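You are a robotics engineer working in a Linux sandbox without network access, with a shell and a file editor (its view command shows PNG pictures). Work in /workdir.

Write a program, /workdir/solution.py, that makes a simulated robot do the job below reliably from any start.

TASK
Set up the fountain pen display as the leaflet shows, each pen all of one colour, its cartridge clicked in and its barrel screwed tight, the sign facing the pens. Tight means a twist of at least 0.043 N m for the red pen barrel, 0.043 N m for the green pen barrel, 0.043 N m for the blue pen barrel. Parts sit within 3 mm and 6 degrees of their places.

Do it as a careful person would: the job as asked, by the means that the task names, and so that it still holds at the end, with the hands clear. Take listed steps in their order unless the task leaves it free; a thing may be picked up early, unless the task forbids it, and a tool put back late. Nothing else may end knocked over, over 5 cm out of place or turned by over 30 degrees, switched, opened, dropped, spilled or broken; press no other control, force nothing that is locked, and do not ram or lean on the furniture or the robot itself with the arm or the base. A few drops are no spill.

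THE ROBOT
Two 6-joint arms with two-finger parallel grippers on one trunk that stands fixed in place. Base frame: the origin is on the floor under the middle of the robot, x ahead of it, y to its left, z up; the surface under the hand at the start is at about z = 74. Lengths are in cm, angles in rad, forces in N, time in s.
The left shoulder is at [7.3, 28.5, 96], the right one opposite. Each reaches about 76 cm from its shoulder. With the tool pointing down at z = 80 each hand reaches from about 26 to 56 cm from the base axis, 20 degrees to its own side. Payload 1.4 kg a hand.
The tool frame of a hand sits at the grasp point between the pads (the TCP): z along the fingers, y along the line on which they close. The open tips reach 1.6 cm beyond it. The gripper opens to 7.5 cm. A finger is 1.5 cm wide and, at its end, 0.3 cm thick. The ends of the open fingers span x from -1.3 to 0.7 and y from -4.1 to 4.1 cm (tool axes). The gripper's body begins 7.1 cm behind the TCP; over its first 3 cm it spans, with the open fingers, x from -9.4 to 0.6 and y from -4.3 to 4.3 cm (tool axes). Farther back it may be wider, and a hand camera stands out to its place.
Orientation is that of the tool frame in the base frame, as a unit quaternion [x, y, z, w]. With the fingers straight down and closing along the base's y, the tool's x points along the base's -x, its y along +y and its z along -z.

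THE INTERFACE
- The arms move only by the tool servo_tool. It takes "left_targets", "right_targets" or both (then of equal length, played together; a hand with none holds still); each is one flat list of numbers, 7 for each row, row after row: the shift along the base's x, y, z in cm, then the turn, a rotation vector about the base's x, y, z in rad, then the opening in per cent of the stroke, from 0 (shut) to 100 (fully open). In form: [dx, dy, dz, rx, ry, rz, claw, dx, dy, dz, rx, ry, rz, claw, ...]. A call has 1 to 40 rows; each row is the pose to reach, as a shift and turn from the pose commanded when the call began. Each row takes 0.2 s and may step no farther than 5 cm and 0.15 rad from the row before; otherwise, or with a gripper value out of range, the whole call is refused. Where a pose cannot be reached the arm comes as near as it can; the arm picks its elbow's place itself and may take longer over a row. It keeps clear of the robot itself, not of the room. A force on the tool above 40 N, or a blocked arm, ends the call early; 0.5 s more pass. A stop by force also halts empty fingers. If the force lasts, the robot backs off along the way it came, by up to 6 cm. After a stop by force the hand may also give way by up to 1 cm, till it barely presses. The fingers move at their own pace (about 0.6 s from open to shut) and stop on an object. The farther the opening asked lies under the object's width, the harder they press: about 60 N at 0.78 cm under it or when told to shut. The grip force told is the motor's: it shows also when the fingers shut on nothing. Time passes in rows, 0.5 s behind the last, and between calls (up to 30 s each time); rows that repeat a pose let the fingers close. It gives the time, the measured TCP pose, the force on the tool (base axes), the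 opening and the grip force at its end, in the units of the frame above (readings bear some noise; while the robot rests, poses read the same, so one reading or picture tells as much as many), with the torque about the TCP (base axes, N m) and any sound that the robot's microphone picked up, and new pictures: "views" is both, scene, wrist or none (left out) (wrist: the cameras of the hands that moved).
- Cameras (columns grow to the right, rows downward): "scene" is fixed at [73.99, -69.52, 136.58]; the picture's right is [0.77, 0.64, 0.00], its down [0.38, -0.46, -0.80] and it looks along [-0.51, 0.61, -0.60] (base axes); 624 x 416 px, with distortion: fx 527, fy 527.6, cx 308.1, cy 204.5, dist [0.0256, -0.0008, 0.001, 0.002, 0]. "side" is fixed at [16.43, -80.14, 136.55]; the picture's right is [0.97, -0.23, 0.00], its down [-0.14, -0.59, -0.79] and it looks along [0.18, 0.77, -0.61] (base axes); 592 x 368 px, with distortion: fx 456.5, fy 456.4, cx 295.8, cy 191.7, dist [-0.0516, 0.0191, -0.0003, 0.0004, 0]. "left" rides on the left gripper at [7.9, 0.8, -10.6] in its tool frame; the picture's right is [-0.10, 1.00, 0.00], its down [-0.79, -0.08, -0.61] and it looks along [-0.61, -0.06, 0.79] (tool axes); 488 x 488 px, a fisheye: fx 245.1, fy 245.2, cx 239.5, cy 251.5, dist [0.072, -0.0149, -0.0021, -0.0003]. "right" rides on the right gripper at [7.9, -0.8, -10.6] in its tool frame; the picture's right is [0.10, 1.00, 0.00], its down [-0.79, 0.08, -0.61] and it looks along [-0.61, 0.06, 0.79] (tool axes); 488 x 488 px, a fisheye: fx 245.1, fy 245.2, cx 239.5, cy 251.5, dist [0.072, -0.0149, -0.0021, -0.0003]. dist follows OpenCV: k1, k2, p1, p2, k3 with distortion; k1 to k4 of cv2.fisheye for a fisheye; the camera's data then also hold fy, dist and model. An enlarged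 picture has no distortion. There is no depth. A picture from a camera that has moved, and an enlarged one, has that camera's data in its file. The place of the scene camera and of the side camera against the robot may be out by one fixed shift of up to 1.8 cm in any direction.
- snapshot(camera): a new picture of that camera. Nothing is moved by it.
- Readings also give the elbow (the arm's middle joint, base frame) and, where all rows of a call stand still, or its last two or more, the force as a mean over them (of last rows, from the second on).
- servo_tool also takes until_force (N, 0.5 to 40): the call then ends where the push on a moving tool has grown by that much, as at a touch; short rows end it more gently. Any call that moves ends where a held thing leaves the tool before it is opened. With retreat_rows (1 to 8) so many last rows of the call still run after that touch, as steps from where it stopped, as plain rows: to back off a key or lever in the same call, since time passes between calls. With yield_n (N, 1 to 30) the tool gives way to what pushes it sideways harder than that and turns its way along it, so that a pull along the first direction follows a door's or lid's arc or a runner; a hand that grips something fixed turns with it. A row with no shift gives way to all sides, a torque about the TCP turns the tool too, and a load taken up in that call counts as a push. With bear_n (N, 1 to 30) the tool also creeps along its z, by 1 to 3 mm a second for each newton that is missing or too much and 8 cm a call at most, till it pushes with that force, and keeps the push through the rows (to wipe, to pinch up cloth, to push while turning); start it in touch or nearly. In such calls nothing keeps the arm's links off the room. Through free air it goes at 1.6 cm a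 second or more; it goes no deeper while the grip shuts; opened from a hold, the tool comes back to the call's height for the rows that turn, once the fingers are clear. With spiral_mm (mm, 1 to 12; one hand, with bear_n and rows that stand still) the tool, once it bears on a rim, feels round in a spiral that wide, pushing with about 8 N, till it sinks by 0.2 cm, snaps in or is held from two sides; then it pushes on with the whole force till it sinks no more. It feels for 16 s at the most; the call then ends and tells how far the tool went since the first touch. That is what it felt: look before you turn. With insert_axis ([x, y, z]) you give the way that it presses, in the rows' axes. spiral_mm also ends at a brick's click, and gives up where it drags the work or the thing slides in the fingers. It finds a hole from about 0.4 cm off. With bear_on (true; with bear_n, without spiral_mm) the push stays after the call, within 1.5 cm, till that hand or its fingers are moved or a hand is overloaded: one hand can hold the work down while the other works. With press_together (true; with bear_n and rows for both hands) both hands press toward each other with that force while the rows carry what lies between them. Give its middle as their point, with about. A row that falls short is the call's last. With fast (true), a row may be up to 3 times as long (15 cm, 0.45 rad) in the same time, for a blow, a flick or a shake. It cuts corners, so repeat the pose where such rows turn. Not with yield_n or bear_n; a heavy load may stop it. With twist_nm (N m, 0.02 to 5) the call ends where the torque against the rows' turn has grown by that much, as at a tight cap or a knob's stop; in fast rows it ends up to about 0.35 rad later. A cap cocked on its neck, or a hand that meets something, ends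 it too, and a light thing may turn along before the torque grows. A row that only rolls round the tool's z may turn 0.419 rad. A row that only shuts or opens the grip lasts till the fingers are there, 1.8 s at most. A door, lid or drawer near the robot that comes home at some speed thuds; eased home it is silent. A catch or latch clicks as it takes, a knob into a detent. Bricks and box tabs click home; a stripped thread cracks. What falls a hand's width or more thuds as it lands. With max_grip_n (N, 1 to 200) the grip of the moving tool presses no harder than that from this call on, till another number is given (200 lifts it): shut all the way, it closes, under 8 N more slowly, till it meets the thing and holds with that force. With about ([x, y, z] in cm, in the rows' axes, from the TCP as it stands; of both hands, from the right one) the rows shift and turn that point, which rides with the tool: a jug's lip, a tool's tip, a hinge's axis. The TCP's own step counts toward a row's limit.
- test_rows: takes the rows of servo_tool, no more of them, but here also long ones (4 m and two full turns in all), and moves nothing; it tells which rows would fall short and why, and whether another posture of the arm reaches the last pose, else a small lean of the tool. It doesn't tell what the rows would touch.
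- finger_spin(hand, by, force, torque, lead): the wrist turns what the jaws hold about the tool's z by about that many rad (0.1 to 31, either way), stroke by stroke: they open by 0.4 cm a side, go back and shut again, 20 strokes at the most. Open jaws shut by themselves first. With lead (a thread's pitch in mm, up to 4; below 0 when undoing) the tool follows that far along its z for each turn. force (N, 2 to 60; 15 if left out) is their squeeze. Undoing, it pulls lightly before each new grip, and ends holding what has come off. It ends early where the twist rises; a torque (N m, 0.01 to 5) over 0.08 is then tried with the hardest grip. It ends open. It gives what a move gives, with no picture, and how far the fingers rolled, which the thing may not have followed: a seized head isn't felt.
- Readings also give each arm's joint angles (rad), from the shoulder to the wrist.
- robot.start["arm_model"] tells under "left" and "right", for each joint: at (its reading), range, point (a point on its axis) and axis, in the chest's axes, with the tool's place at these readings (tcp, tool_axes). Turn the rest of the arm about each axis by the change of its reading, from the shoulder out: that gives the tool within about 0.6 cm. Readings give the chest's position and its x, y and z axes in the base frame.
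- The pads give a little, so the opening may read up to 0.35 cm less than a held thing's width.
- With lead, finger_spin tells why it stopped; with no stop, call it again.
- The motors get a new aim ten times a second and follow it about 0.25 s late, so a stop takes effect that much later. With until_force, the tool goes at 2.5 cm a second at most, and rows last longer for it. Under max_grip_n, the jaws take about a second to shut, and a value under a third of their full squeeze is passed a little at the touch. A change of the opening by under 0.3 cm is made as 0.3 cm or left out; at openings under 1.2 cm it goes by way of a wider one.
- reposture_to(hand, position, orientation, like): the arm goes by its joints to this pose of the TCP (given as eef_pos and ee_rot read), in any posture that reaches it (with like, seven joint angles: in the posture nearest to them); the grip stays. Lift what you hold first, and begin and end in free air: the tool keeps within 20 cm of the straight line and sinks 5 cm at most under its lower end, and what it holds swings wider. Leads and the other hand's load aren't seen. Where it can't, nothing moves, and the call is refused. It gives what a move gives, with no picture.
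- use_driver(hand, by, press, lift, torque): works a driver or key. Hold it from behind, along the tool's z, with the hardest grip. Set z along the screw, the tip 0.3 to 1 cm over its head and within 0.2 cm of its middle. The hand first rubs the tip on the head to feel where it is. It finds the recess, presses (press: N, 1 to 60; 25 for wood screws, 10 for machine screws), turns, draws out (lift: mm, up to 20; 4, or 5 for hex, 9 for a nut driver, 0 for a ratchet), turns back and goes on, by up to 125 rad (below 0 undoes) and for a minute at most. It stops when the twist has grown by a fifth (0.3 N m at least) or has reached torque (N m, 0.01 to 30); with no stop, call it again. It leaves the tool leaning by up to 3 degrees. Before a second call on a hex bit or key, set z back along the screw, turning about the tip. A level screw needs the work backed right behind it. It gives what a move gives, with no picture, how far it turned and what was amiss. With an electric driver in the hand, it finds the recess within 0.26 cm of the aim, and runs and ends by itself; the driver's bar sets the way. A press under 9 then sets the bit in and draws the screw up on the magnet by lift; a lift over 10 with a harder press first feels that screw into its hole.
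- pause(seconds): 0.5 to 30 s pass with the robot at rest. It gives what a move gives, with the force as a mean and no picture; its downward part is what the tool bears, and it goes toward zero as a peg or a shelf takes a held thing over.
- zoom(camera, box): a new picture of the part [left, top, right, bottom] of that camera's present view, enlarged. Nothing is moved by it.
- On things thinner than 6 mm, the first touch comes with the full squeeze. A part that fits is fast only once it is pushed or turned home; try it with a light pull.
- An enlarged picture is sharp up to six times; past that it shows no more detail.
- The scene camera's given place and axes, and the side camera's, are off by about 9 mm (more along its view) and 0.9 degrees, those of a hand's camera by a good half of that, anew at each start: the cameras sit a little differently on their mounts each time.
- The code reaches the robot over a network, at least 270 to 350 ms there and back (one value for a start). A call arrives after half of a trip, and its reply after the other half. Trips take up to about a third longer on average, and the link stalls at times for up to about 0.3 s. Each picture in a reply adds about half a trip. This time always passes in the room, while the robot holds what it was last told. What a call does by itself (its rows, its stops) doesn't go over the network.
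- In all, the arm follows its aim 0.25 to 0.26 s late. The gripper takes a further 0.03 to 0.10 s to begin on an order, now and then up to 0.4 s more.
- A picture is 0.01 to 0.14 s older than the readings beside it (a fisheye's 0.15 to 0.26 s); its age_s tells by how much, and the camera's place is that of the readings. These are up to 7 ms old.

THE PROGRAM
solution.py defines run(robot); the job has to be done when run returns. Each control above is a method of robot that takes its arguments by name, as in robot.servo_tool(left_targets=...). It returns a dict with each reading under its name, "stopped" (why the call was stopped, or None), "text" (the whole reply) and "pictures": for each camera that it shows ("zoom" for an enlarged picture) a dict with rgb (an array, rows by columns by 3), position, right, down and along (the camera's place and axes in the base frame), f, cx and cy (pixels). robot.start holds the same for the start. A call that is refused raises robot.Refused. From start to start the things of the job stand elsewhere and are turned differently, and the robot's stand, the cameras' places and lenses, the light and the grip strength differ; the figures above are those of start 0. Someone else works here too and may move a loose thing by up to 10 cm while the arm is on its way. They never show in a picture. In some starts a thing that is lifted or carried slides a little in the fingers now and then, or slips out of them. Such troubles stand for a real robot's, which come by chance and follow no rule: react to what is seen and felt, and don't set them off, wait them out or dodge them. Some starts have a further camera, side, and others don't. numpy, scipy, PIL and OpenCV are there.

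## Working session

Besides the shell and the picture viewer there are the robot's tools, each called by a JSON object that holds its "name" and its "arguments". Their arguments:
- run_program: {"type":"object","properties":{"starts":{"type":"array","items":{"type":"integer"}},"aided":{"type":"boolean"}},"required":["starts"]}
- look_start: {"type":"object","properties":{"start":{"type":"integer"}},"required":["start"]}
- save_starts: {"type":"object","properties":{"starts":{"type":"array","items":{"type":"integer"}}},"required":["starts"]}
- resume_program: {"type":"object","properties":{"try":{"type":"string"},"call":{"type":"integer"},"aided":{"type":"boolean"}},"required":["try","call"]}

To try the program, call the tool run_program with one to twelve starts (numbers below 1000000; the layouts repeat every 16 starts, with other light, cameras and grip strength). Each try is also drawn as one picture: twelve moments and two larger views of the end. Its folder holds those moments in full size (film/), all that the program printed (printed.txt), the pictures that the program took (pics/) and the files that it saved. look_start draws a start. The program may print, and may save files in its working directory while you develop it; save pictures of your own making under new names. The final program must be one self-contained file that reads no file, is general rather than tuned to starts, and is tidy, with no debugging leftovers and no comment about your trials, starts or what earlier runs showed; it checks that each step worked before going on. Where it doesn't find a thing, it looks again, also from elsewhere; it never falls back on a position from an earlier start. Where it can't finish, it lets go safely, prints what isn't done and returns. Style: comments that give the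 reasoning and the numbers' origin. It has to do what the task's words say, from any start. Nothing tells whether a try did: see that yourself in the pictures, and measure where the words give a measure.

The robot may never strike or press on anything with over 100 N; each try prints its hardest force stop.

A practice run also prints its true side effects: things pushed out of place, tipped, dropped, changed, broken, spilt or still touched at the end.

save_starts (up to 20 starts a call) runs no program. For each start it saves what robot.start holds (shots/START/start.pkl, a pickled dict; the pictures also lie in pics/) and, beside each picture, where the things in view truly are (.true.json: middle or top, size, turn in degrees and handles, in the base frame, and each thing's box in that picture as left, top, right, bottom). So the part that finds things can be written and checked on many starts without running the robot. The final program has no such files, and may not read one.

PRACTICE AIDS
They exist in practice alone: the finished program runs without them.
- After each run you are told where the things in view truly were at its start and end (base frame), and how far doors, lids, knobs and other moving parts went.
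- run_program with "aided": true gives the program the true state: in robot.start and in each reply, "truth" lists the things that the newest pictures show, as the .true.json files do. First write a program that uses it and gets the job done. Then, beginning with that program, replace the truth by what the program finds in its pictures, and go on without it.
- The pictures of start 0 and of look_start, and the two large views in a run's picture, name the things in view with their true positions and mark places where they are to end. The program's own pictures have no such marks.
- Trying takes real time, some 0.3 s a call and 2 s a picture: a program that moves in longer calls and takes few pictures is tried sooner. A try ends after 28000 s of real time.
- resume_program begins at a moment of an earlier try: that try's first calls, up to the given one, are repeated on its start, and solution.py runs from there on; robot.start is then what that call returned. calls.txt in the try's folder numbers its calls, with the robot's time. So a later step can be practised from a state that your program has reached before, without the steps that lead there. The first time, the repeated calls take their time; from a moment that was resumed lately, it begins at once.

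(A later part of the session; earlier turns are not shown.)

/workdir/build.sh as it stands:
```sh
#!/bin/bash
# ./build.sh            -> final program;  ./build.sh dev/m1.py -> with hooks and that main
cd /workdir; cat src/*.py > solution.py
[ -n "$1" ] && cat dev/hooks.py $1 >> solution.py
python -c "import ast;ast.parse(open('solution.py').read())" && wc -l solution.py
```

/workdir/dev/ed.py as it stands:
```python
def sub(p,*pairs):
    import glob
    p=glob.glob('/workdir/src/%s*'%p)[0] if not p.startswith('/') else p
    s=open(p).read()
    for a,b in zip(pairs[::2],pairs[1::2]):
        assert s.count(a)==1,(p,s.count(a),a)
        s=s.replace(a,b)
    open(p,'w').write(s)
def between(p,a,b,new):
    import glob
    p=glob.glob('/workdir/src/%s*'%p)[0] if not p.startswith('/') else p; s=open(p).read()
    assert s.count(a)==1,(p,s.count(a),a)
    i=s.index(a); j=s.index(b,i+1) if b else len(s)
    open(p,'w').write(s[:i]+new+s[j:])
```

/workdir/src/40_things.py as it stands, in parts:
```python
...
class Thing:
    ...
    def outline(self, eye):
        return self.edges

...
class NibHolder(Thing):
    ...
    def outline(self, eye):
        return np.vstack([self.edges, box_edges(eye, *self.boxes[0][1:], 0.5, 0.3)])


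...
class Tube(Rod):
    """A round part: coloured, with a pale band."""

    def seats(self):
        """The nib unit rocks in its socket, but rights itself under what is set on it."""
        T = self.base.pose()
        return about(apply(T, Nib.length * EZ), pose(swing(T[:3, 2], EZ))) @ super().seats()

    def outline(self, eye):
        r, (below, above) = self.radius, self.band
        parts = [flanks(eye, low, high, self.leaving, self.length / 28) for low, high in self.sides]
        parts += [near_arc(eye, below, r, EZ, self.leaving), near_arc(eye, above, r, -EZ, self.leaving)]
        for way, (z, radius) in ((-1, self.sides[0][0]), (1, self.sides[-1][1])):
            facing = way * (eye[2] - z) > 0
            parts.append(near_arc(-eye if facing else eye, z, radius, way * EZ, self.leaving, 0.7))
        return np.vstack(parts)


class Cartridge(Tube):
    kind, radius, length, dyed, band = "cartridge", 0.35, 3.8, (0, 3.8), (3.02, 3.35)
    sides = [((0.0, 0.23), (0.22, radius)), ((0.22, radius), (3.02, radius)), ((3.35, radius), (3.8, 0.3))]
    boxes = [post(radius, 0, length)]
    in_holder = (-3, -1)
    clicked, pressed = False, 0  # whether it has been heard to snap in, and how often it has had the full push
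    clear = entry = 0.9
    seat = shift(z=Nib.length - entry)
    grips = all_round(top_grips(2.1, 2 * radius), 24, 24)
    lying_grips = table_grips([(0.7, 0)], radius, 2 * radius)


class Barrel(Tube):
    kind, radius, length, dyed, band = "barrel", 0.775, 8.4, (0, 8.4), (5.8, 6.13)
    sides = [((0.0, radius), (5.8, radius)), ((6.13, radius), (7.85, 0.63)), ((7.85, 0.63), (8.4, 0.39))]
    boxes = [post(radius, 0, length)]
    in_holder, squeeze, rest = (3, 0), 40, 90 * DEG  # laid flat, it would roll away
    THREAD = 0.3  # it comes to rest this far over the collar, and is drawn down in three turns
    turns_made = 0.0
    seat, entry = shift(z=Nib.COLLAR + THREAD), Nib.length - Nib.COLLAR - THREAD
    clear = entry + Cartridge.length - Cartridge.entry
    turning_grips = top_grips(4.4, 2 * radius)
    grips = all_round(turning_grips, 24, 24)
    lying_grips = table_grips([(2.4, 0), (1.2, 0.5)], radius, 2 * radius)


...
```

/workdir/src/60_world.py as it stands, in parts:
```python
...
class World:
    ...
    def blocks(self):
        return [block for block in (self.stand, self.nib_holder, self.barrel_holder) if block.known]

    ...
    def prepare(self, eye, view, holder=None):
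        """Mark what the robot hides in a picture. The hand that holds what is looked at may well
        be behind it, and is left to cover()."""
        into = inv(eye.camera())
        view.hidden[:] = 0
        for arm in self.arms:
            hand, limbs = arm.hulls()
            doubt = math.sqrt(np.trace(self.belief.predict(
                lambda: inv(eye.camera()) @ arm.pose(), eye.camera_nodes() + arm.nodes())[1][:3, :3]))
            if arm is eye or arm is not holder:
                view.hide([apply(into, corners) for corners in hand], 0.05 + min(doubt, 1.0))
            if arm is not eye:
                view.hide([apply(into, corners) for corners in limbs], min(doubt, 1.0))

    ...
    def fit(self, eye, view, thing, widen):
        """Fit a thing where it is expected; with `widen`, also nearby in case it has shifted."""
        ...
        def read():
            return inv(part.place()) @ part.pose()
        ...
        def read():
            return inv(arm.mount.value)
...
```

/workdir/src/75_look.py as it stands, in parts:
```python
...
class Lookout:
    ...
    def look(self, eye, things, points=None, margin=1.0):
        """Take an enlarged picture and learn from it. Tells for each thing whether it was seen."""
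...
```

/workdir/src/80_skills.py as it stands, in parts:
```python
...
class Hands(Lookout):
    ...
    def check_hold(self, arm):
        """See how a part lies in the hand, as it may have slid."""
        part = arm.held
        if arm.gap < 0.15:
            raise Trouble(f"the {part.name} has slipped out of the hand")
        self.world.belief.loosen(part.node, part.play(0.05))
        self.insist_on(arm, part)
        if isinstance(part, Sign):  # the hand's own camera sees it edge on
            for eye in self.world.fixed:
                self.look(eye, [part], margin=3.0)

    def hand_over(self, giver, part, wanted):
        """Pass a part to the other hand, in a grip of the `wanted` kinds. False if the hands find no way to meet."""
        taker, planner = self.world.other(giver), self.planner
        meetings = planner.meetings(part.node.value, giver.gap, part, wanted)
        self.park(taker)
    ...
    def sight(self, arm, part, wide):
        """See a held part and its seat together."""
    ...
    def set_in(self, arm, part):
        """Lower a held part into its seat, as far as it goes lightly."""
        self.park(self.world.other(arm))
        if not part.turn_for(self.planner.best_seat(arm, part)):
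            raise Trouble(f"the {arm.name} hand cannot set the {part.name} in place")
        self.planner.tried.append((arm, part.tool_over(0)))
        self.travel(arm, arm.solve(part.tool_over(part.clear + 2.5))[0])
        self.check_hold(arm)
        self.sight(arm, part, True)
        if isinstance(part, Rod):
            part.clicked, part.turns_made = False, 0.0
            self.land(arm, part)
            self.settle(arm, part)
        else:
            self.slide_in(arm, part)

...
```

```bash
cd /workdir; cat > /tmp/e.py <<'EOF'
exec(open('/workdir/dev/ed.py').read())
sub('40','''    """A round part: coloured, with a pale band."""
''','''    """A round part: coloured, with a pale band. Its `sides` (height, radius) are those of its colour,
    which fades a little inside the true outline."""
''',
'''        r, (below, above) = self.radius, self.band
''','''        (below, r), (above, _) = self.sides[-2 if self.sides[1][0] == self.sides[0][1] else 0][1], None
''') if 0 else None
sub('40','''    """A round part: coloured, with a pale band."""
''','''    """A round part: coloured, with a pale band. Its `sides` are the lines (height, radius) along which
    its colour ends, a little inside its true outline."""
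''','''        r, (below, above) = self.radius, self.band
''','''        r, (below, above) = self.sides[0][1][1], self.band
''',
'''(0, 3.8), (3.02, 3.35)
    sides = [((0.0, 0.23), (0.22, radius)), ((0.22, radius), (3.02, radius)), ((3.35, radius), (3.8, 0.3))]''',
'''(0, 3.8), (3.0, 3.31)
    sides = [((0.0, 0.2), (0.18, 0.333)), ((0.18, 0.333), (3.0, 0.333)), ((3.31, 0.333), (3.8, 0.3))]''',
'''(0, 8.4), (5.8, 6.13)
    sides = [((0.0, radius), (5.8, radius)), ((6.13, radius), (7.85, 0.63)), ((7.85, 0.63), (8.4, 0.39))]''',
'''(0, 8.4), (5.85, 6.2)
    sides = [((0.0, 0.76), (5.85, 0.76)), ((6.2, 0.76), (7.85, 0.63)), ((7.85, 0.63), (8.4, 0.39))]''')
sub('60','''            for arm in self.arms:
                if (thing in self.blocks()) if arm is eye else (thing.parent is arm):
''','''            for arm in self.arms:
                if (thing in self.blocks()) if arm is eye else (thing.parent is arm and fit.agree < 0.5):
''')
sub('85','''        self.sight(arm, part, True)
        off, lean =''','''        if isinstance(part, Sign):
            self.look_from_afar(part)
        self.sight(arm, part, True)
        off, lean =''')
sub('80','''        if isinstance(part, Sign):  # the hand's own camera sees it edge on
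            for eye in self.world.fixed:
                self.look(eye, [part], margin=3.0)
''','''        if isinstance(part, Sign):
            self.look_from_afar(part)

    def look_from_afar(self, sign):
        """A hand's camera sees the sign edge on, which leaves much to the fixed cameras."""
        for eye in self.world.fixed:
            self.look(eye, [sign], margin=3.0)
''')
EOF
python /tmp/e.py; f(){ echo "=== $1"; dev/F $1 $2 $3 | grep -v "sees \(stand\|nib holder\|barrel holder\)" | grep -v "sees [a-z ]* [01]\.[0-9/]* d \[-\?0\(\.[0-9]\)\? -\?0\(\.[0-9]\)\? -\?0\(\.[0-9]\)\?\]" | grep -v roll; }; f 030_start103 118 152; f 030_start103 615 655;  f 030_start103 745 775; f 030_start103 1560 1582
```

```text
=== 030_start103
 50 95 > close_in left [0 0 1.6] 0.25
 51 99 left 7 rows at [49.2 29.1 78] miss mm [1.1 -0.8 3.4]
 52 99 left MISSES nib holder 0.70/22
 52 99 left sees red nib unit 0.78/91 d [1.5 0.1 0.5] r [0.8 -0.2 0.5]
 53 102 left 7 rows at [49.1 29.2 77.9] miss mm [-0.1 0.3 2.3]
 54 102 left MISSES nib holder 0.77/23
 55 105 left 7 rows at [49.3 29.3 75.8] miss mm [1.5 1.1 5.2]
 55 105 > shut_on left red nib unit grip(tilt 102 w 1.26 span 1.26 c 0.1)
 56 107 left grip (0, 45) -> gap 1.16 force 41.7
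 57 110 left 9 rows at [49.1 29.5 79.5] miss mm [-2.2 1.2 -7.2]
 58 110 left MISSES red nib unit 0.41/33
 58 110 > hand_over left red nib unit
 59 117 left 19 rows at [44.1 10.1 88] miss mm [0.7 1.4 0.3]
 60 117 left MISSES red nib unit 0.37/33
 62 127 right 27 rows at [44.3 1.2 91] miss mm [1.1 -0.3 2.1]
 64 127 right sees red nib unit 0.94/27 d [-1.5 1.2 0.8] r [0.7 0.2 -0.6]
 64 127 > close_in right [0.15 -1.58 0.22] 0.15
 65 131 right 8 rows at [43.5 5 90.2] miss mm [-1.1 -1.9 -0.9]
 66 131 right sees red nib unit 1.00/31 d [1.9 0.4 3.6] r [-2 2.9 -1.7]
 67 134 right 7 rows at [43.4 5.1 90.1] miss mm [-0.9 -0 0.2]
 68 134 > close_in right [0.19 -1.76 0.13] 0.12
 69 137 right 7 rows at [43.5 6.3 90.2] miss mm [1 0.7 2.3]
 71 140 right 9 rows at [43.4 6.2 89.8] miss mm [-0.2 -0.3 -1.6]
 73 143 right 9 rows at [43.4 6.2 89.9] miss mm [-0 -0.3 -0.9]
 75 146 right 9 rows at [43.4 6.3 90] miss mm [-0.2 0.2 0]
 76 146 > shut_on right red nib unit grip(tilt 52 w 1.11 span 1.11 c 1.1)
 77 149 !! servo_tool stopped in row 2 (right hand): the held thing left the tool; the commanded pose is now the measured one stopped in row
 77 149 STOCK right
 77 149 TROUBLE the right arm did not get there: stopped in row 2 (right hand): the held thing left the tool; the commanded pose is now the 
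 77 149 > recover red nib unit 1
 77 149 > free_hands red nib unit
=== 030_start103
 311 553 > land right red cartridge
 311 553 > close_in right [0 0 1.5] 0.12
 312 557 right 7 rows at [63.8 3.9 85.1] miss mm [-0.2 1.4 3.3]
 313 557 right sees red nib unit 0.95/63 d [-0.8 -0.6 1.6] r [0.2 -1 -4.6]
 315 557 side sees red nib unit 0.94/28 d [-1.3 1.2 -1.3] r [-1.1 0.2 -0.2]
 316 562 right 7 rows at [63.7 3.9 84.1] miss mm [-1.3 0.7 0.2]
 316 562 > settle right red cartridge
 316 562 > probe right red cartridge
 317 563 right 4 rows at [63.5 3.8 83.4] miss mm [-1.8 -0.8 -6.4]
 320 563 side sees red nib unit 0.90/33 d [1.2 0.3 0] r [2.2 -2.3 -0.1]
 320 563 height -0.70 [0.05 -0.05 0.2]
 320 563 > press_in right red cartridge
 320 563 > push_home right red cartridge
 321 567 right 4 rows at [63.7 3.9 83.4] miss mm [0.3 0.7 -1.2]
 322 568 right 2 rows at [63.7 3.9 83.2] miss mm [-0.3 0.1 -1.5]
 323 569 right 2 rows at [63.6 3.9 83.1] miss mm [-0.6 -0.2 -1.9]
 324 570 right 2 rows at [63.6 4 82.8] miss mm [-0.5 0.5 -2.1]
 325 572 right 2 rows at [63.4 4 82.7] miss mm [-1.4 0.7 -1.8]
 326 573 right 2 rows at [63.3 4 82.3] miss mm [-1.5 -0.5 -3.7]
 327 575 !! servo_tool stopped in row 2 (right hand): the arm was blocked; the commanded pose is now the measured one heard: snap
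 327 575 STOCK right
 327 575 TROUBLE the right arm did not get there: stopped in row 2 (right hand): the arm was blocked; the commanded pose is now the measured
 327 575 > recover red cartridge 1
 327 575 > free_hands red cartridge
 327 575 > back_off right
 329 578 right grip (1.7999999999999998,) -> gap 1.80 force 0.1
=== 030_start103
 375 656 > land right green cartridge
 375 656 > close_in right [0 0 1.5] 0.12
 376 661 right 7 rows at [58.4 2.5 85.1] miss mm [-0.7 -3 5.9]
 380 665 right 7 rows at [58.5 2.3 85.1] miss mm [-0.3 -4.7 5.7]
 384 669 right 7 rows at [58.4 2.6 85.7] miss mm [-1.4 -1.9 12.2]
 384 669 TROUBLE something is in the way of the right hand
 384 669 > recover green cartridge 1
 384 669 > free_hands green cartridge
=== 030_start103
 786 1490 TW 3.13
 786 1490 CHECKPOINT 8 786
 786 1490 > persist blue barrel
 786 1490 > install blue barrel
 786 1490 > fetch blue barrel
 786 1490 > pick right blue barrel grip(tilt 38 w 1.55 span 1.55 c 0.4) 3.05
 786 1490 > reach_for right blue barrel grip(tilt 38 w 1.55 span 1.55 c 0.4) 3.05
 787 1498 left 28 rows at [23 49.9 98.8] miss mm [-0.1 -1.1 -1.9]
 788 1503 right 16 rows at [55.5 -39.5 90.4] miss mm [4 -3 4.7]
 789 1503 > close_in right [0 0 1.6] 0.25
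 790 1506 right 8 rows at [55.3 -39.4 87.4] miss mm [3.3 -1.8 9.1]
 792 1508 right 6 rows at [55.3 -39.3 87.5] miss mm [3 -0.7 10.7]
 794 1511 right 6 rows at [55.5 -39.3 87.6] miss mm [4.9 -0.3 11.7]
 794 1511 TROUBLE something is in the way of the right hand
 794 1511 > recover blue barrel 1
 794 1511 > free_hands blue barrel
 794 1511 > back_off right
```

```bash
cd /workdir && ls && wc -l src/*.py && ./build.sh dev/m1.py && python -c "import ast;ast.parse(open('solution.py').read())" && wc -l solution.py && cat dev/m1.py
```

```text
build.sh
dev
pics
runs
shots
solution.py
src
start0
   150 src/10_geom.py
    88 src/20_kin.py
   313 src/30_vision.py
    85 src/35_belief.py
   155 src/38_hand.py
   416 src/40_things.py
   240 src/50_arm.py
   304 src/60_world.py
   302 src/70_plan.py
   234 src/75_look.py
   362 src/80_skills.py
   176 src/85_job.py
  2825 total
2978 solution.py
2978 solution.py
_init,_sur,_per=Job.__init__,Job.survey,Job.persist
def __init__(self,robot): _init(self,robot); DEV.job=self
def survey(self): _sur(self); report(self); save(self,'0')
def persist(self,part):
    if part in self.done: return
    _per(self,part); save(self,str(len(self.done)))
    if DEV.calls>LIMIT: raise Exception('too many calls')
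Job.__init__,Job.survey,Job.persist=__init__,survey,persist
LIMIT=1700
def main(robot): _run(robot)
```

```bash
cd /workdir && cat src/85_job.py
```

```text
# ----------------------------------------------------------------------------------------------
# The job, in the leaflet's order: nib units, cartridges, barrels, then the sign and the ink.
# ----------------------------------------------------------------------------------------------


class Job(Hands):
    def __init__(self, robot):
        super().__init__(robot)
        self.done = []

    def stages(self):
        """The far pens come first, so that no hand has to reach over a finished one."""
        world = self.world
        colours = sorted(COLOURS, key=lambda colour: -min(
            norm(world.nibs[colour].seats()[0][:3, 3] - arm.chain.base[:3, 3]) for arm in world.arms))
        return [[parts[colour] for colour in colours]
                for parts in (world.nibs, world.cartridges, world.barrels)] + [[world.sign], [world.bottle]]

    def inspect(self, arm, part, height=0.0):
        """See that a part sits in its place, `height` over its seat.

        One camera cannot tell a shift along its line of sight. But in the mouth of its seat a part
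        has next to no room sideways, which leaves only its height to be judged.
        """
        world, seat = self.world, part.seat @ shift(z=height) @ spin(2, 2 * math.pi * part.turned / part.fold)
        world.put(part, part.base, seat, carried(shift(z=-part.close_fit), variances(0.04, 0.04, 0.4, 0.025, 0.025, 0.03)))
        if isinstance(part, Sign):
            self.look_from_afar(part)
        self.sight(arm, part, True)
        off, lean = part.offset(), lean_of(inv(part.place()) @ part.pose())
        raised = part.base.offset()[2] if isinstance(part.base, Nib) else 0
        if norm(off[:2]) > 0.3 or off[2] + raised > height + 0.2 or lean > 5.5 * DEG:
            raise Trouble(f"the {part.name} does not sit right")
        world.put(part, part.base, seat, variances(0.02, 0.02, 0.02, 0.01, 0.01, 0.03))

    def press_in(self, arm, part):
        self.push_home(arm, part)
        self.world.attach(part, part.base)
        self.let_go(arm)
        self.rise(arm, part)
        self.inspect(arm, part)
        # One that has twice taken more than its catch can need had snapped in unheard.
        if isinstance(part, Cartridge) and not part.clicked and part.pressed < 2:
            raise Trouble(f"the {part.name} does not click in")

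    def install(self, part):
        """Take a part on from wherever it has got to."""
        if not part.known:
            raise OutOfReach(f"cannot find the {part.name}")
        if part.lies() or not (isinstance(part, Rod) and part.parent is part.base and norm(part.offset()) < part.entry + 0.5):
            arm = self.fetch(part)
            self.set_in(arm, part)
            self.press_in(arm, part)
        elif not (isinstance(part, Barrel) and part.offset()[2] < 0.3):
            # It is not lifted again, as it may already hold on to what it stands in.
            plan = self.planner.fetching(part)
            if plan is None:
                raise OutOfReach(f"no hand can get at the {part.name}")
            arm, _, grip, _ = plan
            self.reach_for(*plan)
            self.shut_on(arm, part, grip)
            self.settle(arm, part)
            self.press_in(arm, part)
        if isinstance(part, Barrel):
            self.inspect(self.screw(part), part, -part.THREAD)

    def back_off(self, arm):
        """Get a hand out of whatever it was at, opening it first if it holds nothing."""
        arm.read(self.world.robot.pause(seconds=0.5))
        if arm.held is not None and (arm.gap < 0.15 or arm.held.parent is not arm):
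            if arm.held.parent is arm:
                self.world.attach(arm.held, None)
            arm.held = None
        # Lifted, a cartridge or barrel that has gone in would take the nib unit along.
        if isinstance(arm.held, Tube) and arm.held.sunk():
            self.world.attach(arm.held, arm.held.base)
            arm.held = None
        if arm.held is None and arm.opening == 0:
            arm.grip(arm.gap + 1.2)
        # What it seemed to sag may have been a push from something in its way.
        here, arm.sag = arm.pose(), np.zeros(6)
        up, back = shift(z=5) @ here, here @ shift(z=-5)
        ways = [up, back] if here[2, 3] < TABLE + 18 and self.world.other(arm).held is None else [back, shift(z=3) @ back]
        for goal in ways + [shift(z=2.5) @ here @ shift(z=-2.5), up, shift(x=3) @ up]:
            if arm.solve(goal)[1] > 0 and arm.can_follow(arm.line(goal)):
                return arm.move(goal, 0.5)

    def free_hands(self, keep=None):
        """Draw both hands back, and put down what they hold except `keep`."""
        for arm in sorted(self.world.arms, key=lambda arm: arm.held is not None):
            if not self.parked(arm):
                self.back_off(arm)
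        for arm in self.world.arms:
            if arm.held not in (None, keep):
                self.lay_down(arm)

    def recover(self, part, attempt):
        """After a trouble: free the hands, and find out anew where the blocks and the part are."""
        world = self.world
        # A fresh grip may help, but a cartridge that is put down may roll, and the sign would fall flat.
        regrip = attempt == {Nib: 2, Barrel: 3, Bottle: 3, Cartridge: 4}.get(type(part))
        self.free_hands(None if regrip else part)
        for block in world.blocks():
            self.track(block)
        if attempt == 3:
            for arm in world.arms:
                arm.unsettle(0.5)
                self.calibrate(arm)
        if part.parent in world.arms:
            self.check_hold(part.parent)
        else:
            # A part that no search has found may still be where it was last seen.
            part.known = part.middle()[2] > TABLE + 0.1
            if not (part.known and self.sees(part)):
                self.find([part])

    def try_to(self, step, *arguments):
        """Do a step. Returns the trouble that it ran into, if any."""
        try:
            step(*arguments)
        except (Trouble, self.world.robot.Refused) as trouble:
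            print(f"Trouble: {trouble}.")
            return trouble
        return None

    def persist(self, part):
        """Install a part, unless it is done or what must go in before it is not."""
        if part in self.done or not set(self.planner.bases(part)[1:]) <= {self.world.stand, *self.done}:
            return
        for attempt in range(7):
            trouble = attempt and self.try_to(self.recover, part, attempt) or self.try_to(self.install, part)
            if trouble is None:
                self.done.append(part)
            if trouble is None or attempt and isinstance(trouble, OutOfReach):
                break
        self.planner.tried.clear()
        if trouble is not None:
            self.try_to(self.free_hands)

    def review(self):
        """See once more that nothing has been knocked out of its place since, and mend it if so."""
        world = self.world
        self.track(world.stand)
        for part in (*world.barrels.values(), world.sign, world.bottle):
            if part in self.done and not (self.seen_anyhow(part) or self.sees(part)):
                self.done.remove(part)
                self.find([part])
                self.persist(part)

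    def work(self):
        world = self.world
        if all(self.try_to(self.survey) for _ in range(3)):
            return
        for stage in self.stages():
            # A part may get free, or in reach, once the others of its stage are out of the way.
            for part in stage * 2:
                self.persist(part)
            for part in stage:
                # Only the sign itself can be left to bar the way to a nib unit.
                if isinstance(part, Nib) and part not in self.done and norm(part.middle() - world.sign.middle()) < 16:
                    self.persist(world.sign)
                    self.persist(part)
        self.try_to(self.review)


def run(robot):
    job = Job(robot)
    job.work()
    for arm in job.world.arms:
        if arm.held is not None:
            job.try_to(job.lay_down, arm)
        job.try_to(job.park, arm)
    left = [thing.name for thing in job.world.things if isinstance(thing, Part) and thing not in job.done]
    print("Not done: " + ", ".join(left) + "." if left else "The display is set up.")
```

```bash
cd /workdir && (python -m pyflakes solution.py 2>&1 | head -20); cat src/80_skills.py
```

```text
python3.13: No module named pyflakes
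# ----------------------------------------------------------------------------------------------
# Picking parts up, passing them from hand to hand, and setting them in place.
# ----------------------------------------------------------------------------------------------


class Hands(Lookout):
    def close_in(self, arm, goal, back, look, within):
        """Bring the tool to goal(), which shifts as look() improves the belief."""
        for attempt in range(4):
            target = goal()
            arm.come_down(target, back)
            if attempt and (arm.pose() - target)[:3, 3] @ unit(back) > 1.1:
                raise Trouble(f"something is in the way of the {arm.name} hand")
            look()
            miss = goal()[:3, 3] - arm.pose()[:3, 3]
            along = miss @ unit(back)
            if norm(miss - along * unit(back)) < within and abs(along) < 0.3:
                return
        if norm(miss) > 0.6:
            raise Trouble(f"the {arm.name} hand does not get to where it aims")

    def insist_on(self, arm, part, wide=False):
        """Look at a part with the hand's camera, first with the block that it stands in if `wide`.
        It must not be missing."""
        block = [part.parent] if wide and isinstance(part.parent, Thing) else []
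        if self.look(arm, block + [part], margin=7.0 if block else 2.0)[-1] is False and not self.seen_anyhow(part):
            raise Trouble(f"the {part.name} is not where it was")

    def shut_on(self, arm, part, grip):
        """Grip a part, and take it to lie between the pads."""
        arm.grip(0, 15 if grip.makeshift else part.squeeze)
        if not -0.4 < arm.gap - grip.width < (1.0 if grip.makeshift else 0.3):
            raise Trouble(f"the {arm.name} hand shut to {arm.gap:.2f} cm on the {part.name}")
        T = inv(arm.pose()) @ part.pose()
        T = about(PAD, pose(swing(T[:3, :3] @ part.face(T[1, :3], grip.width), EY))) @ T
        T[1, 3] = 0
        arm.held, roll = part, 0.1 if part.lies() else 0.02
        self.world.put(part, arm, T, np.zeros((6, 6)))
        self.world.belief.loosen(part.node, part.play(0.12) + variances(0, 0, 0, 0, 0, roll))

    def let_go(self, arm, spare=1.4):
        arm.held = None
        arm.grip(arm.gap + spare)

    def reach_for(self, arm, part, grip, opening):
        """Bring the open fingers down round a part. Returns how far up they are free of it again."""
        def goal(height):
            return shift(z=height) @ self.planner.open_pose(part, grip, opening)

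        self.park(self.world.other(arm))
        arm.opening, planned = opening, goal(0)
        over = part.corners()[:, 2].max() + 0.4 + lowest_tip(planned, opening, -EZ)
        self.travel(arm, arm.solve(goal(over + 3.5))[0])
        self.insist_on(arm, part, wide=True)
        if (part.parent is None and norm((goal(0) - planned)[:3, 3]) > 0.25
                and np.isinf(self.planner.rate_picks(arm, part, [grip], opening)[0])):
            raise Trouble(f"seen from near, the {part.name} needs another grip")
        self.planner.tried.append((arm, planned))
        self.close_in(arm, lambda: goal(over), 1.6 * EZ, lambda: self.insist_on(arm, part), (opening - grip.span) / 6)
        if part.lies():
            # The table sets the depth: the fingertips rest on it with about a newton.
            arm.move(shift(z=-0.4) @ part.grip_frame() @ grip.entry, 0.4, free=False)
        else:
            arm.move(goal(0), 0.5)
        return over

    def pick(self, arm, part, grip, opening):
        """Pick a part up from where it rests."""
        over = self.reach_for(arm, part, grip, opening)
        self.shut_on(arm, part, grip)
        arm.move(shift(z=over + 2.5) @ arm.pose(), 0.5)
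        self.check_hold(arm)

    def rise(self, arm, part):
        """Take the open fingers up off a part."""
        here = arm.pose()
        height = part.corners()[:, 2].max() + 1.5 + lowest_tip(here, arm.gap, -EZ)
        # Stretched out, the arm may be able to rise only as it draws back.
        goals = [shift(*-back * unit(here[:2, 2]), height) @ here for back in (0, 1.5, 3)]
        arm.move(goals[0] if arm.solve(goals[0])[1] > 0 else max(goals, key=lambda goal: arm.solve(goal)[1]), 0.5)

    def check_hold(self, arm):
        """See how a part lies in the hand, as it may have slid."""
        part = arm.held
        if arm.gap < 0.15:
            raise Trouble(f"the {part.name} has slipped out of the hand")
        self.world.belief.loosen(part.node, part.play(0.05))
        self.insist_on(arm, part)
        if isinstance(part, Sign):
            self.look_from_afar(part)

    def look_from_afar(self, sign):
        """A hand's camera sees the sign edge on, which leaves much to the fixed cameras."""
        for eye in self.world.fixed:
            self.look(eye, [sign], margin=3.0)

    def hand_over(self, giver, part, wanted):
        """Pass a part to the other hand, in a grip of the `wanted` kinds. False if the hands find no way to meet."""
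        taker, planner = self.world.other(giver), self.planner
        meetings = planner.meetings(part.node.value, giver.gap, part, wanted)
        self.park(taker)
        for angles, grip in itertools.islice(planner.handovers(giver, part, part.node.value, giver.gap, meetings), 0, 120, 15):
            def goal(back):
                return part.pose() @ grip.T @ shift(z=-back)

            self.travel(giver, angles)
            planner.tried.append((giver, giver.pose()))
            self.check_hold(giver)
            taker.opening = grip.width + 1.4
            over = 0.4 + lowest_tip(grip.T, 0, -EZ) + part.boxes[-1][2][2]
            close, room = taker.solve(np.array([goal(back) for back in np.linspace(over + 4, -0.5, 4)]))
            # The part may have been seen to lie otherwise than was planned.
            if room.min() > 0 and planner.clearance(taker, close, taker.opening, planner.obstacles(), None, True).min() > 1:
                way = self.way(taker, close[0])
                if taker.can_follow(np.vstack([way, close])):
                    break
        else:
            return False
        taker.follow(way)
        self.check_hold(giver)
        self.insist_on(taker, part)
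        self.close_in(taker, lambda: goal(over), -1.6 * goal(0)[:3, 2], lambda: self.insist_on(taker, part), 0.15)
        self.close_in(taker, lambda: goal(0), -(over + 0.6) * goal(0)[:3, 2], lambda: self.insist_on(taker, part), 0.12)
        self.shut_on(taker, part, grip)
        self.let_go(giver, 1.0)
        giver.move(giver.pose() @ shift(z=-5), 0.5)
        self.check_hold(taker)
        return True

    def lay_down(self, arm):
        """Put what a hand holds on a free part of the table."""
        part = arm.held
        self.park(self.world.other(arm))
        self.travel(arm, arm.solve(shift(z=4) @ self.planner.free_place(arm, part))[0])
        self.check_hold(arm)
        arm.move(shift(z=TABLE - 0.3 - part.corners()[:, 2].min()) @ arm.pose(), 0.4, free=False)
        self.let_go(arm)
        self.world.attach(part, None)
        self.rise(arm, part)
        if not (part.rest and self.sees(part)):
            self.find([part])

    def fetch(self, part):
        """Get a part into a hand that can set it in place. Returns that arm."""
        world, planner = self.world, self.planner
        for _ in range(5):
            if part.parent not in world.arms:
                plan = planner.fetching(part) if part.known else None
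                if plan is None:
                    raise OutOfReach(f"no hand can get at the {part.name}")
                self.pick(*plan)
                if plan[2].makeshift:
                    self.lay_down(part.parent)
                    continue
            arm = part.parent
            if part.held_by_end() and planner.best_seat(arm, part) is not None:
                return arm
            if not (self.hand_over(arm, part, planner.placings(world.other(arm), part))
                    or self.hand_over(arm, part, {grip.kind: grip.cost for grip in part.passing_grips})):
                if isinstance(part, Sign):  # lying flat, it could not be picked up again
                    break
                self.lay_down(arm)
        raise Trouble(f"no hand gets a good hold of the {part.name}")

    def sight(self, arm, part, wide):
        """See a held part and its seat together."""
        world = self.world
        things = [world.stand] + [thing for thing in self.planner.bases(part)[1:] if thing is not world.stand] + [part]
        points = np.vstack([part.corners(), apply(part.place(), part.entry * EZ)])
        seen = self.look(arm, things, points, 6.0 if wide else 2.0)
        if seen[0] is False:
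            raise Trouble("the stand is not where it was")
        if seen[-1] is False and not self.seen_anyhow(part):
            raise Trouble(f"the {part.name} is not where it was")
        if wide:
            for eye in world.fixed:
                self.look(eye, things, points, 4.0)

    def set_in(self, arm, part):
        """Lower a held part into its seat, as far as it goes lightly."""
        self.park(self.world.other(arm))
        if not part.turn_for(self.planner.best_seat(arm, part)):
            raise Trouble(f"the {arm.name} hand cannot set the {part.name} in place")
        self.planner.tried.append((arm, part.tool_over(0)))
        self.travel(arm, arm.solve(part.tool_over(part.clear + 2.5))[0])
        self.check_hold(arm)
        self.sight(arm, part, True)
        if isinstance(part, Rod):
            part.clicked, part.turns_made = False, 0.0
            self.land(arm, part)
            self.settle(arm, part)
        else:
            self.slide_in(arm, part)

    def land(self, arm, rod):
        """Bring a rod down on the rim of its close fit, or with luck into that."""
        self.close_in(arm, lambda: rod.tool_over(rod.clear + 0.5), 1.5 * EZ, lambda: self.sight(arm, rod, True), 0.12)
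        if isinstance(rod, Barrel):
            # With the cartridge inside it there is no room to swerve.
            arm.move(rod.tool_over(rod.clear - 0.9), 0.3, free=False)
            if rod.offset()[2] > rod.clear - 0.4:
                raise Trouble(f"the {rod.name} rests on the cartridge")
            arm.move(rod.tool_over(rod.entry - 0.2), 0.3, free=False)
            return
        if rod.clear > rod.entry:
            self.close_in(arm, lambda: rod.tool_over(rod.entry + 0.4), 1.3 * EZ, lambda: self.sight(arm, rod, False), 0.08)
        # Held up by the rim, a tilted hand slides off sideways, so it is aimed only just under it.
        arm.come_down(rod.tool_over(rod.entry - 0.2), 1.4 * EZ, free=False)

    def probe(self, arm, rod):
        """Press lightly, and see whether a rod has gone in past the rim."""
        arm.press([1, 2, 3, 3], rod.pose()[:3, 3])
        self.world.belief.loosen(rod.node, rod.play(0.04))
        self.sight(arm, rod, True)
        if abs(rod.offset()[2] - rod.entry) < 0.25:
            self.world.touch(rod, rod.entry - 0.03)
        return rod.sunk()

    def settle(self, arm, rod):
        """A rod's chamfer catches from about a millimetre off, which is as well as the arm can aim.
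        So it is worked about on the rim, under two newtons, till it drops in."""
        aim = np.zeros(2)
        for attempt in itertools.count():
            if self.probe(arm, rod):
                return
            off = rod.offset()
            if attempt == 7 or norm(off[:2]) > 0.7 or off[2] > rod.entry + 0.5:
                raise Trouble(f"the {rod.name} does not go into its place")
            if isinstance(rod, Barrel):
                self.scrub(arm, rod, attempt)
            elif isinstance(rod, Cartridge) and attempt % 2:
                self.land(arm, rod)
            elif not (isinstance(rod, Nib) and attempt % 2 and self.wriggle(arm, rod)):
                # Where the last aim has left it shows how far the hand falls beside its aim.
                aim = np.clip(aim - 0.6 * off[:2], -0.4, 0.4)
                self.stir(arm, rod, aim, off)

    @staticmethod
    def stir(arm, rod, aim, off):
        """Three turns of a spiral that starts on the side where the rod stands and ends at the aim."""
        part = np.linspace(0, 1, 31)[1:]
        angle, radius = 6 * math.pi * part + math.atan2(off[1], off[0]), 0.28 * np.minimum(4 * part, 4 * (1 - part) / 3)
        arm.push_along(np.array([shift(*aim + r * np.array([math.cos(a), math.sin(a)])) @ rod.tool_over(off[2])
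                                 for a, r in zip(angle, radius)]), -2 * EZ, rod.pose()[:3, 3])

    @staticmethod
    def scrub(arm, barrel, attempt):
        """The cartridge inside a barrel keeps it within 2 mm of the middle. Pushed to and fro against
        that, each time along another line, it passes over the middle."""
        part, T = np.linspace(0, 1, 37)[1:], barrel.tool_over(barrel.offset()[2])
        angle = 2.1 * np.floor(2.999 * part) + 0.5 * attempt
        ways = np.sin(6 * math.pi * part)[:, None] * np.c_[np.cos(angle), np.sin(angle), np.zeros(len(part))]
        arm.push_along(np.array([shift(*0.3 * way) @ T for way in ways]), 1.5 * ways - 2 * EZ, barrel.pose()[:3, 3])

    def wriggle(self, arm, nib):
        """A hexagon has five degrees of play. On the rim it is turned to and fro till it drops, in
        steps so short that it is not wrenched once it has. Tells whether it seems to have."""
        start, point, last = arm.pose(), nib.pose()[:3, 3], 0
        arm.grip(0, 25)
        for angle in (7, 14, 21, 7, -7, -14, -21, -7):
            poses = about(point, spin(2, np.linspace(last, angle, 5)[1:] * DEG)) @ start
            if np.isfinite(self.planner.rate(arm, poses, arm.gap, 0.1, self.planner.bases(nib))).all():
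                arm.push_along(poses, -2.5 * EZ, point)
                last = angle
                if nib.offset()[2] < nib.entry - 0.3:
                    return True
        return False

    def slide_in(self, arm, part):
        """A square part has half a millimetre of play and no chamfer. So it leans, dips one corner
        well inside the hole, slides that against the two walls, and is stood up along them."""
        def goal(way, height, inset, leans):
            corner = np.r_[way * part.boxes[0][2][:2], 0]
            lean = spin(2, way[0] * way[1] * leans[2]) @ spin(0, -way[1] * leans[0]) @ spin(1, way[0] * leans[1])
            return part.place() @ shift(*-way * inset, height) @ about(corner, lean) @ inv(part.node.value)

        def cost(way):
            T = goal(way, part.entry - 0.5, part.inset, part.leans)
            return self.planner.rate(arm, T[None], arm.gap, 2, self.planner.bases(part))[0]

        ways = sorted(map(np.array, itertools.product((-1, 1), repeat=2)), key=cost)
        for way in ([way for way in ways if cost(way) <= cost(ways[0]) + 1.5] * 4)[:4]:
            def hover():
                return goal(way, part.entry + 0.5, part.inset, part.leans)

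            self.close_in(arm, hover, 1.5 * EZ, lambda: self.sight(arm, part, True), 0.12)
            arm.come_down(goal(way, part.entry - 0.25, part.inset, part.leans), 1.4 * EZ, free=False)
            # Each stage: rows, depth, what is left of the inset (x, y) and of the leans, force (x, y, down).
            stages = np.array([(0, 0.25, 1, 1, 1, 1, 1, 0, 0, 0), (3, 0.3, 1, 1, 1, 1, 1, 0, 0, 1.5),
                               (7, 0.5, 1, 0, 1, 1, 0, 0, 2.5, 1.5), (6, 0.6, 0, 0, 0.6, 1, 0, 3, 2, 1.5),
                               (7, part.entry, 0, 0, 0.2, 0, 0, 2, 1, 3), (5, part.entry, 0, 0, 0, 0, 0, 0, 0, 4)])
            rows, place = np.cumsum(stages[:, 0]), part.place()
            steps = np.column_stack([np.interp(np.arange(1, rows[-1] + 1), rows, column) for column in stages.T[1:]])
            arm.push_along(np.array([goal(way, part.entry - s[0], s[1:3] * part.inset, s[3:6] * part.leans) for s in steps]),
                           steps[:, 6:] * np.r_[way, -1] @ place[:3, :3].T, place[:3, 3])
            arm.press([3, 1, 0], place[:3, 3])
            self.world.belief.loosen(part.node, part.play(0.15))
            self.sight(arm, part, True)
            heights = apply(inv(part.place()) @ part.pose(), rectangle(0, 0, 0, *part.boxes[0][2][:2]))[:, 2]
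            if heights.max() < 0.6:
                return
            arm.move(shift(z=part.entry + 1) @ arm.pose(), 0.4)
            self.check_hold(arm)
        raise Trouble(f"the {part.name} does not go into its place")

    def push_home(self, arm, part):
        """Press a part down in its seat: a cartridge ever harder till it snaps in (at 5 to 25 N)."""
        point, force, around = part.pose()[:3, 3], 5, self.planner.obstacles(self.planner.bases(part))
        arm.press([3, 4, force, force], point)
        # The wrist bends under the push, which must not bring the hand down on anything.
        while (isinstance(part, Cartridge) and not part.clicked and force < 30
               and self.planner.clearance(arm, arm.angles()[None], arm.gap, around)[0] > 0.2):
            force += 2.5
            arm.press([force - 1, force], point)
            part.pressed += force >= 30
        arm.press(np.r_[np.arange(force, 0, -3.0), 0, 0], point)

    def screw(self, barrel):
        """Screw a barrel tight in strokes about its axis, as few places let a hand stand upright.
        Returns the arm that did it."""
        nib = barrel.base

        def axis():
            return barrel.seats()[0] @ shift(z=-barrel.THREAD / 2)

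        def sweep(a, b, step):
            part = np.linspace(0, 1, 4 + int(abs(b - a) / (step * DEG)))[1:]
            return axis() @ spin(2, a + (b - a) * (0.5 * part + 0.25 * (1 - np.cos(math.pi * part)))) @ grip.T

        def heading():
            return last + wrap(yaw_of(inv(axis()) @ arm.pose() @ inv(grip.T)) - last - 2) + 2

        arc = self.planner.arc(barrel, axis())
        if arc is None:
            raise Trouble(f"no hand can turn the {barrel.name}")
        arm, grip, first, last = arc
        self.world.put(barrel, nib, inv(nib.pose()) @ axis(), barrel.play(0.1))
        self.reach_for(arm, barrel, Grip(spin(2, first) @ grip.T, grip.width, 0), grip.width + 1.4)
        # The stop lies at nearly twice the 0.043 N m asked for. The joints' friction can set it off too,
        # so it counts only at the thread's end, and must come in two strokes running. Under 20 N
        # the pads slip at about 0.14 N m, well before the nib unit is wrenched round in its socket.
        stops, barrel.turns_made = 0, min(barrel.turns_made, 2.9)
        while stops < 2 or barrel.turns_made < 3.1:
            if barrel.turns_made > 6:
                raise Trouble(f"the {barrel.name} does not get tight")
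            if arm.opening == 0:
                arm.grip(grip.width + 1.4)
                arm.follow(arm.solve(sweep(heading(), first, 6))[0])
            arm.grip(0, 20 if barrel.turns_made < 3.7 else 28)
            if abs(arm.gap - grip.width) > 0.3:
                raise Trouble(f"the {barrel.name} is not between the fingers")
            stop = {"twist_nm": 0.08} if barrel.turns_made + (first - last) / (2 * math.pi) > 2.8 else {}
            arm.push_along(sweep(first, last, 5), -2 * EZ, axis()[:3, 3], **stop)
            stops = stops + 1 if arm.reply["stopped"] else 0
            barrel.turns_made += max((first - heading()) / (2 * math.pi), 0.02)
        # The nib unit has been turned to the end of its five degrees of play, and is eased off that.
        arm.follow(arm.solve(sweep(heading(), heading() + 5 * DEG, 2))[0], free=False)
        self.let_go(arm)
        self.rise(arm, barrel)
        return arm
```

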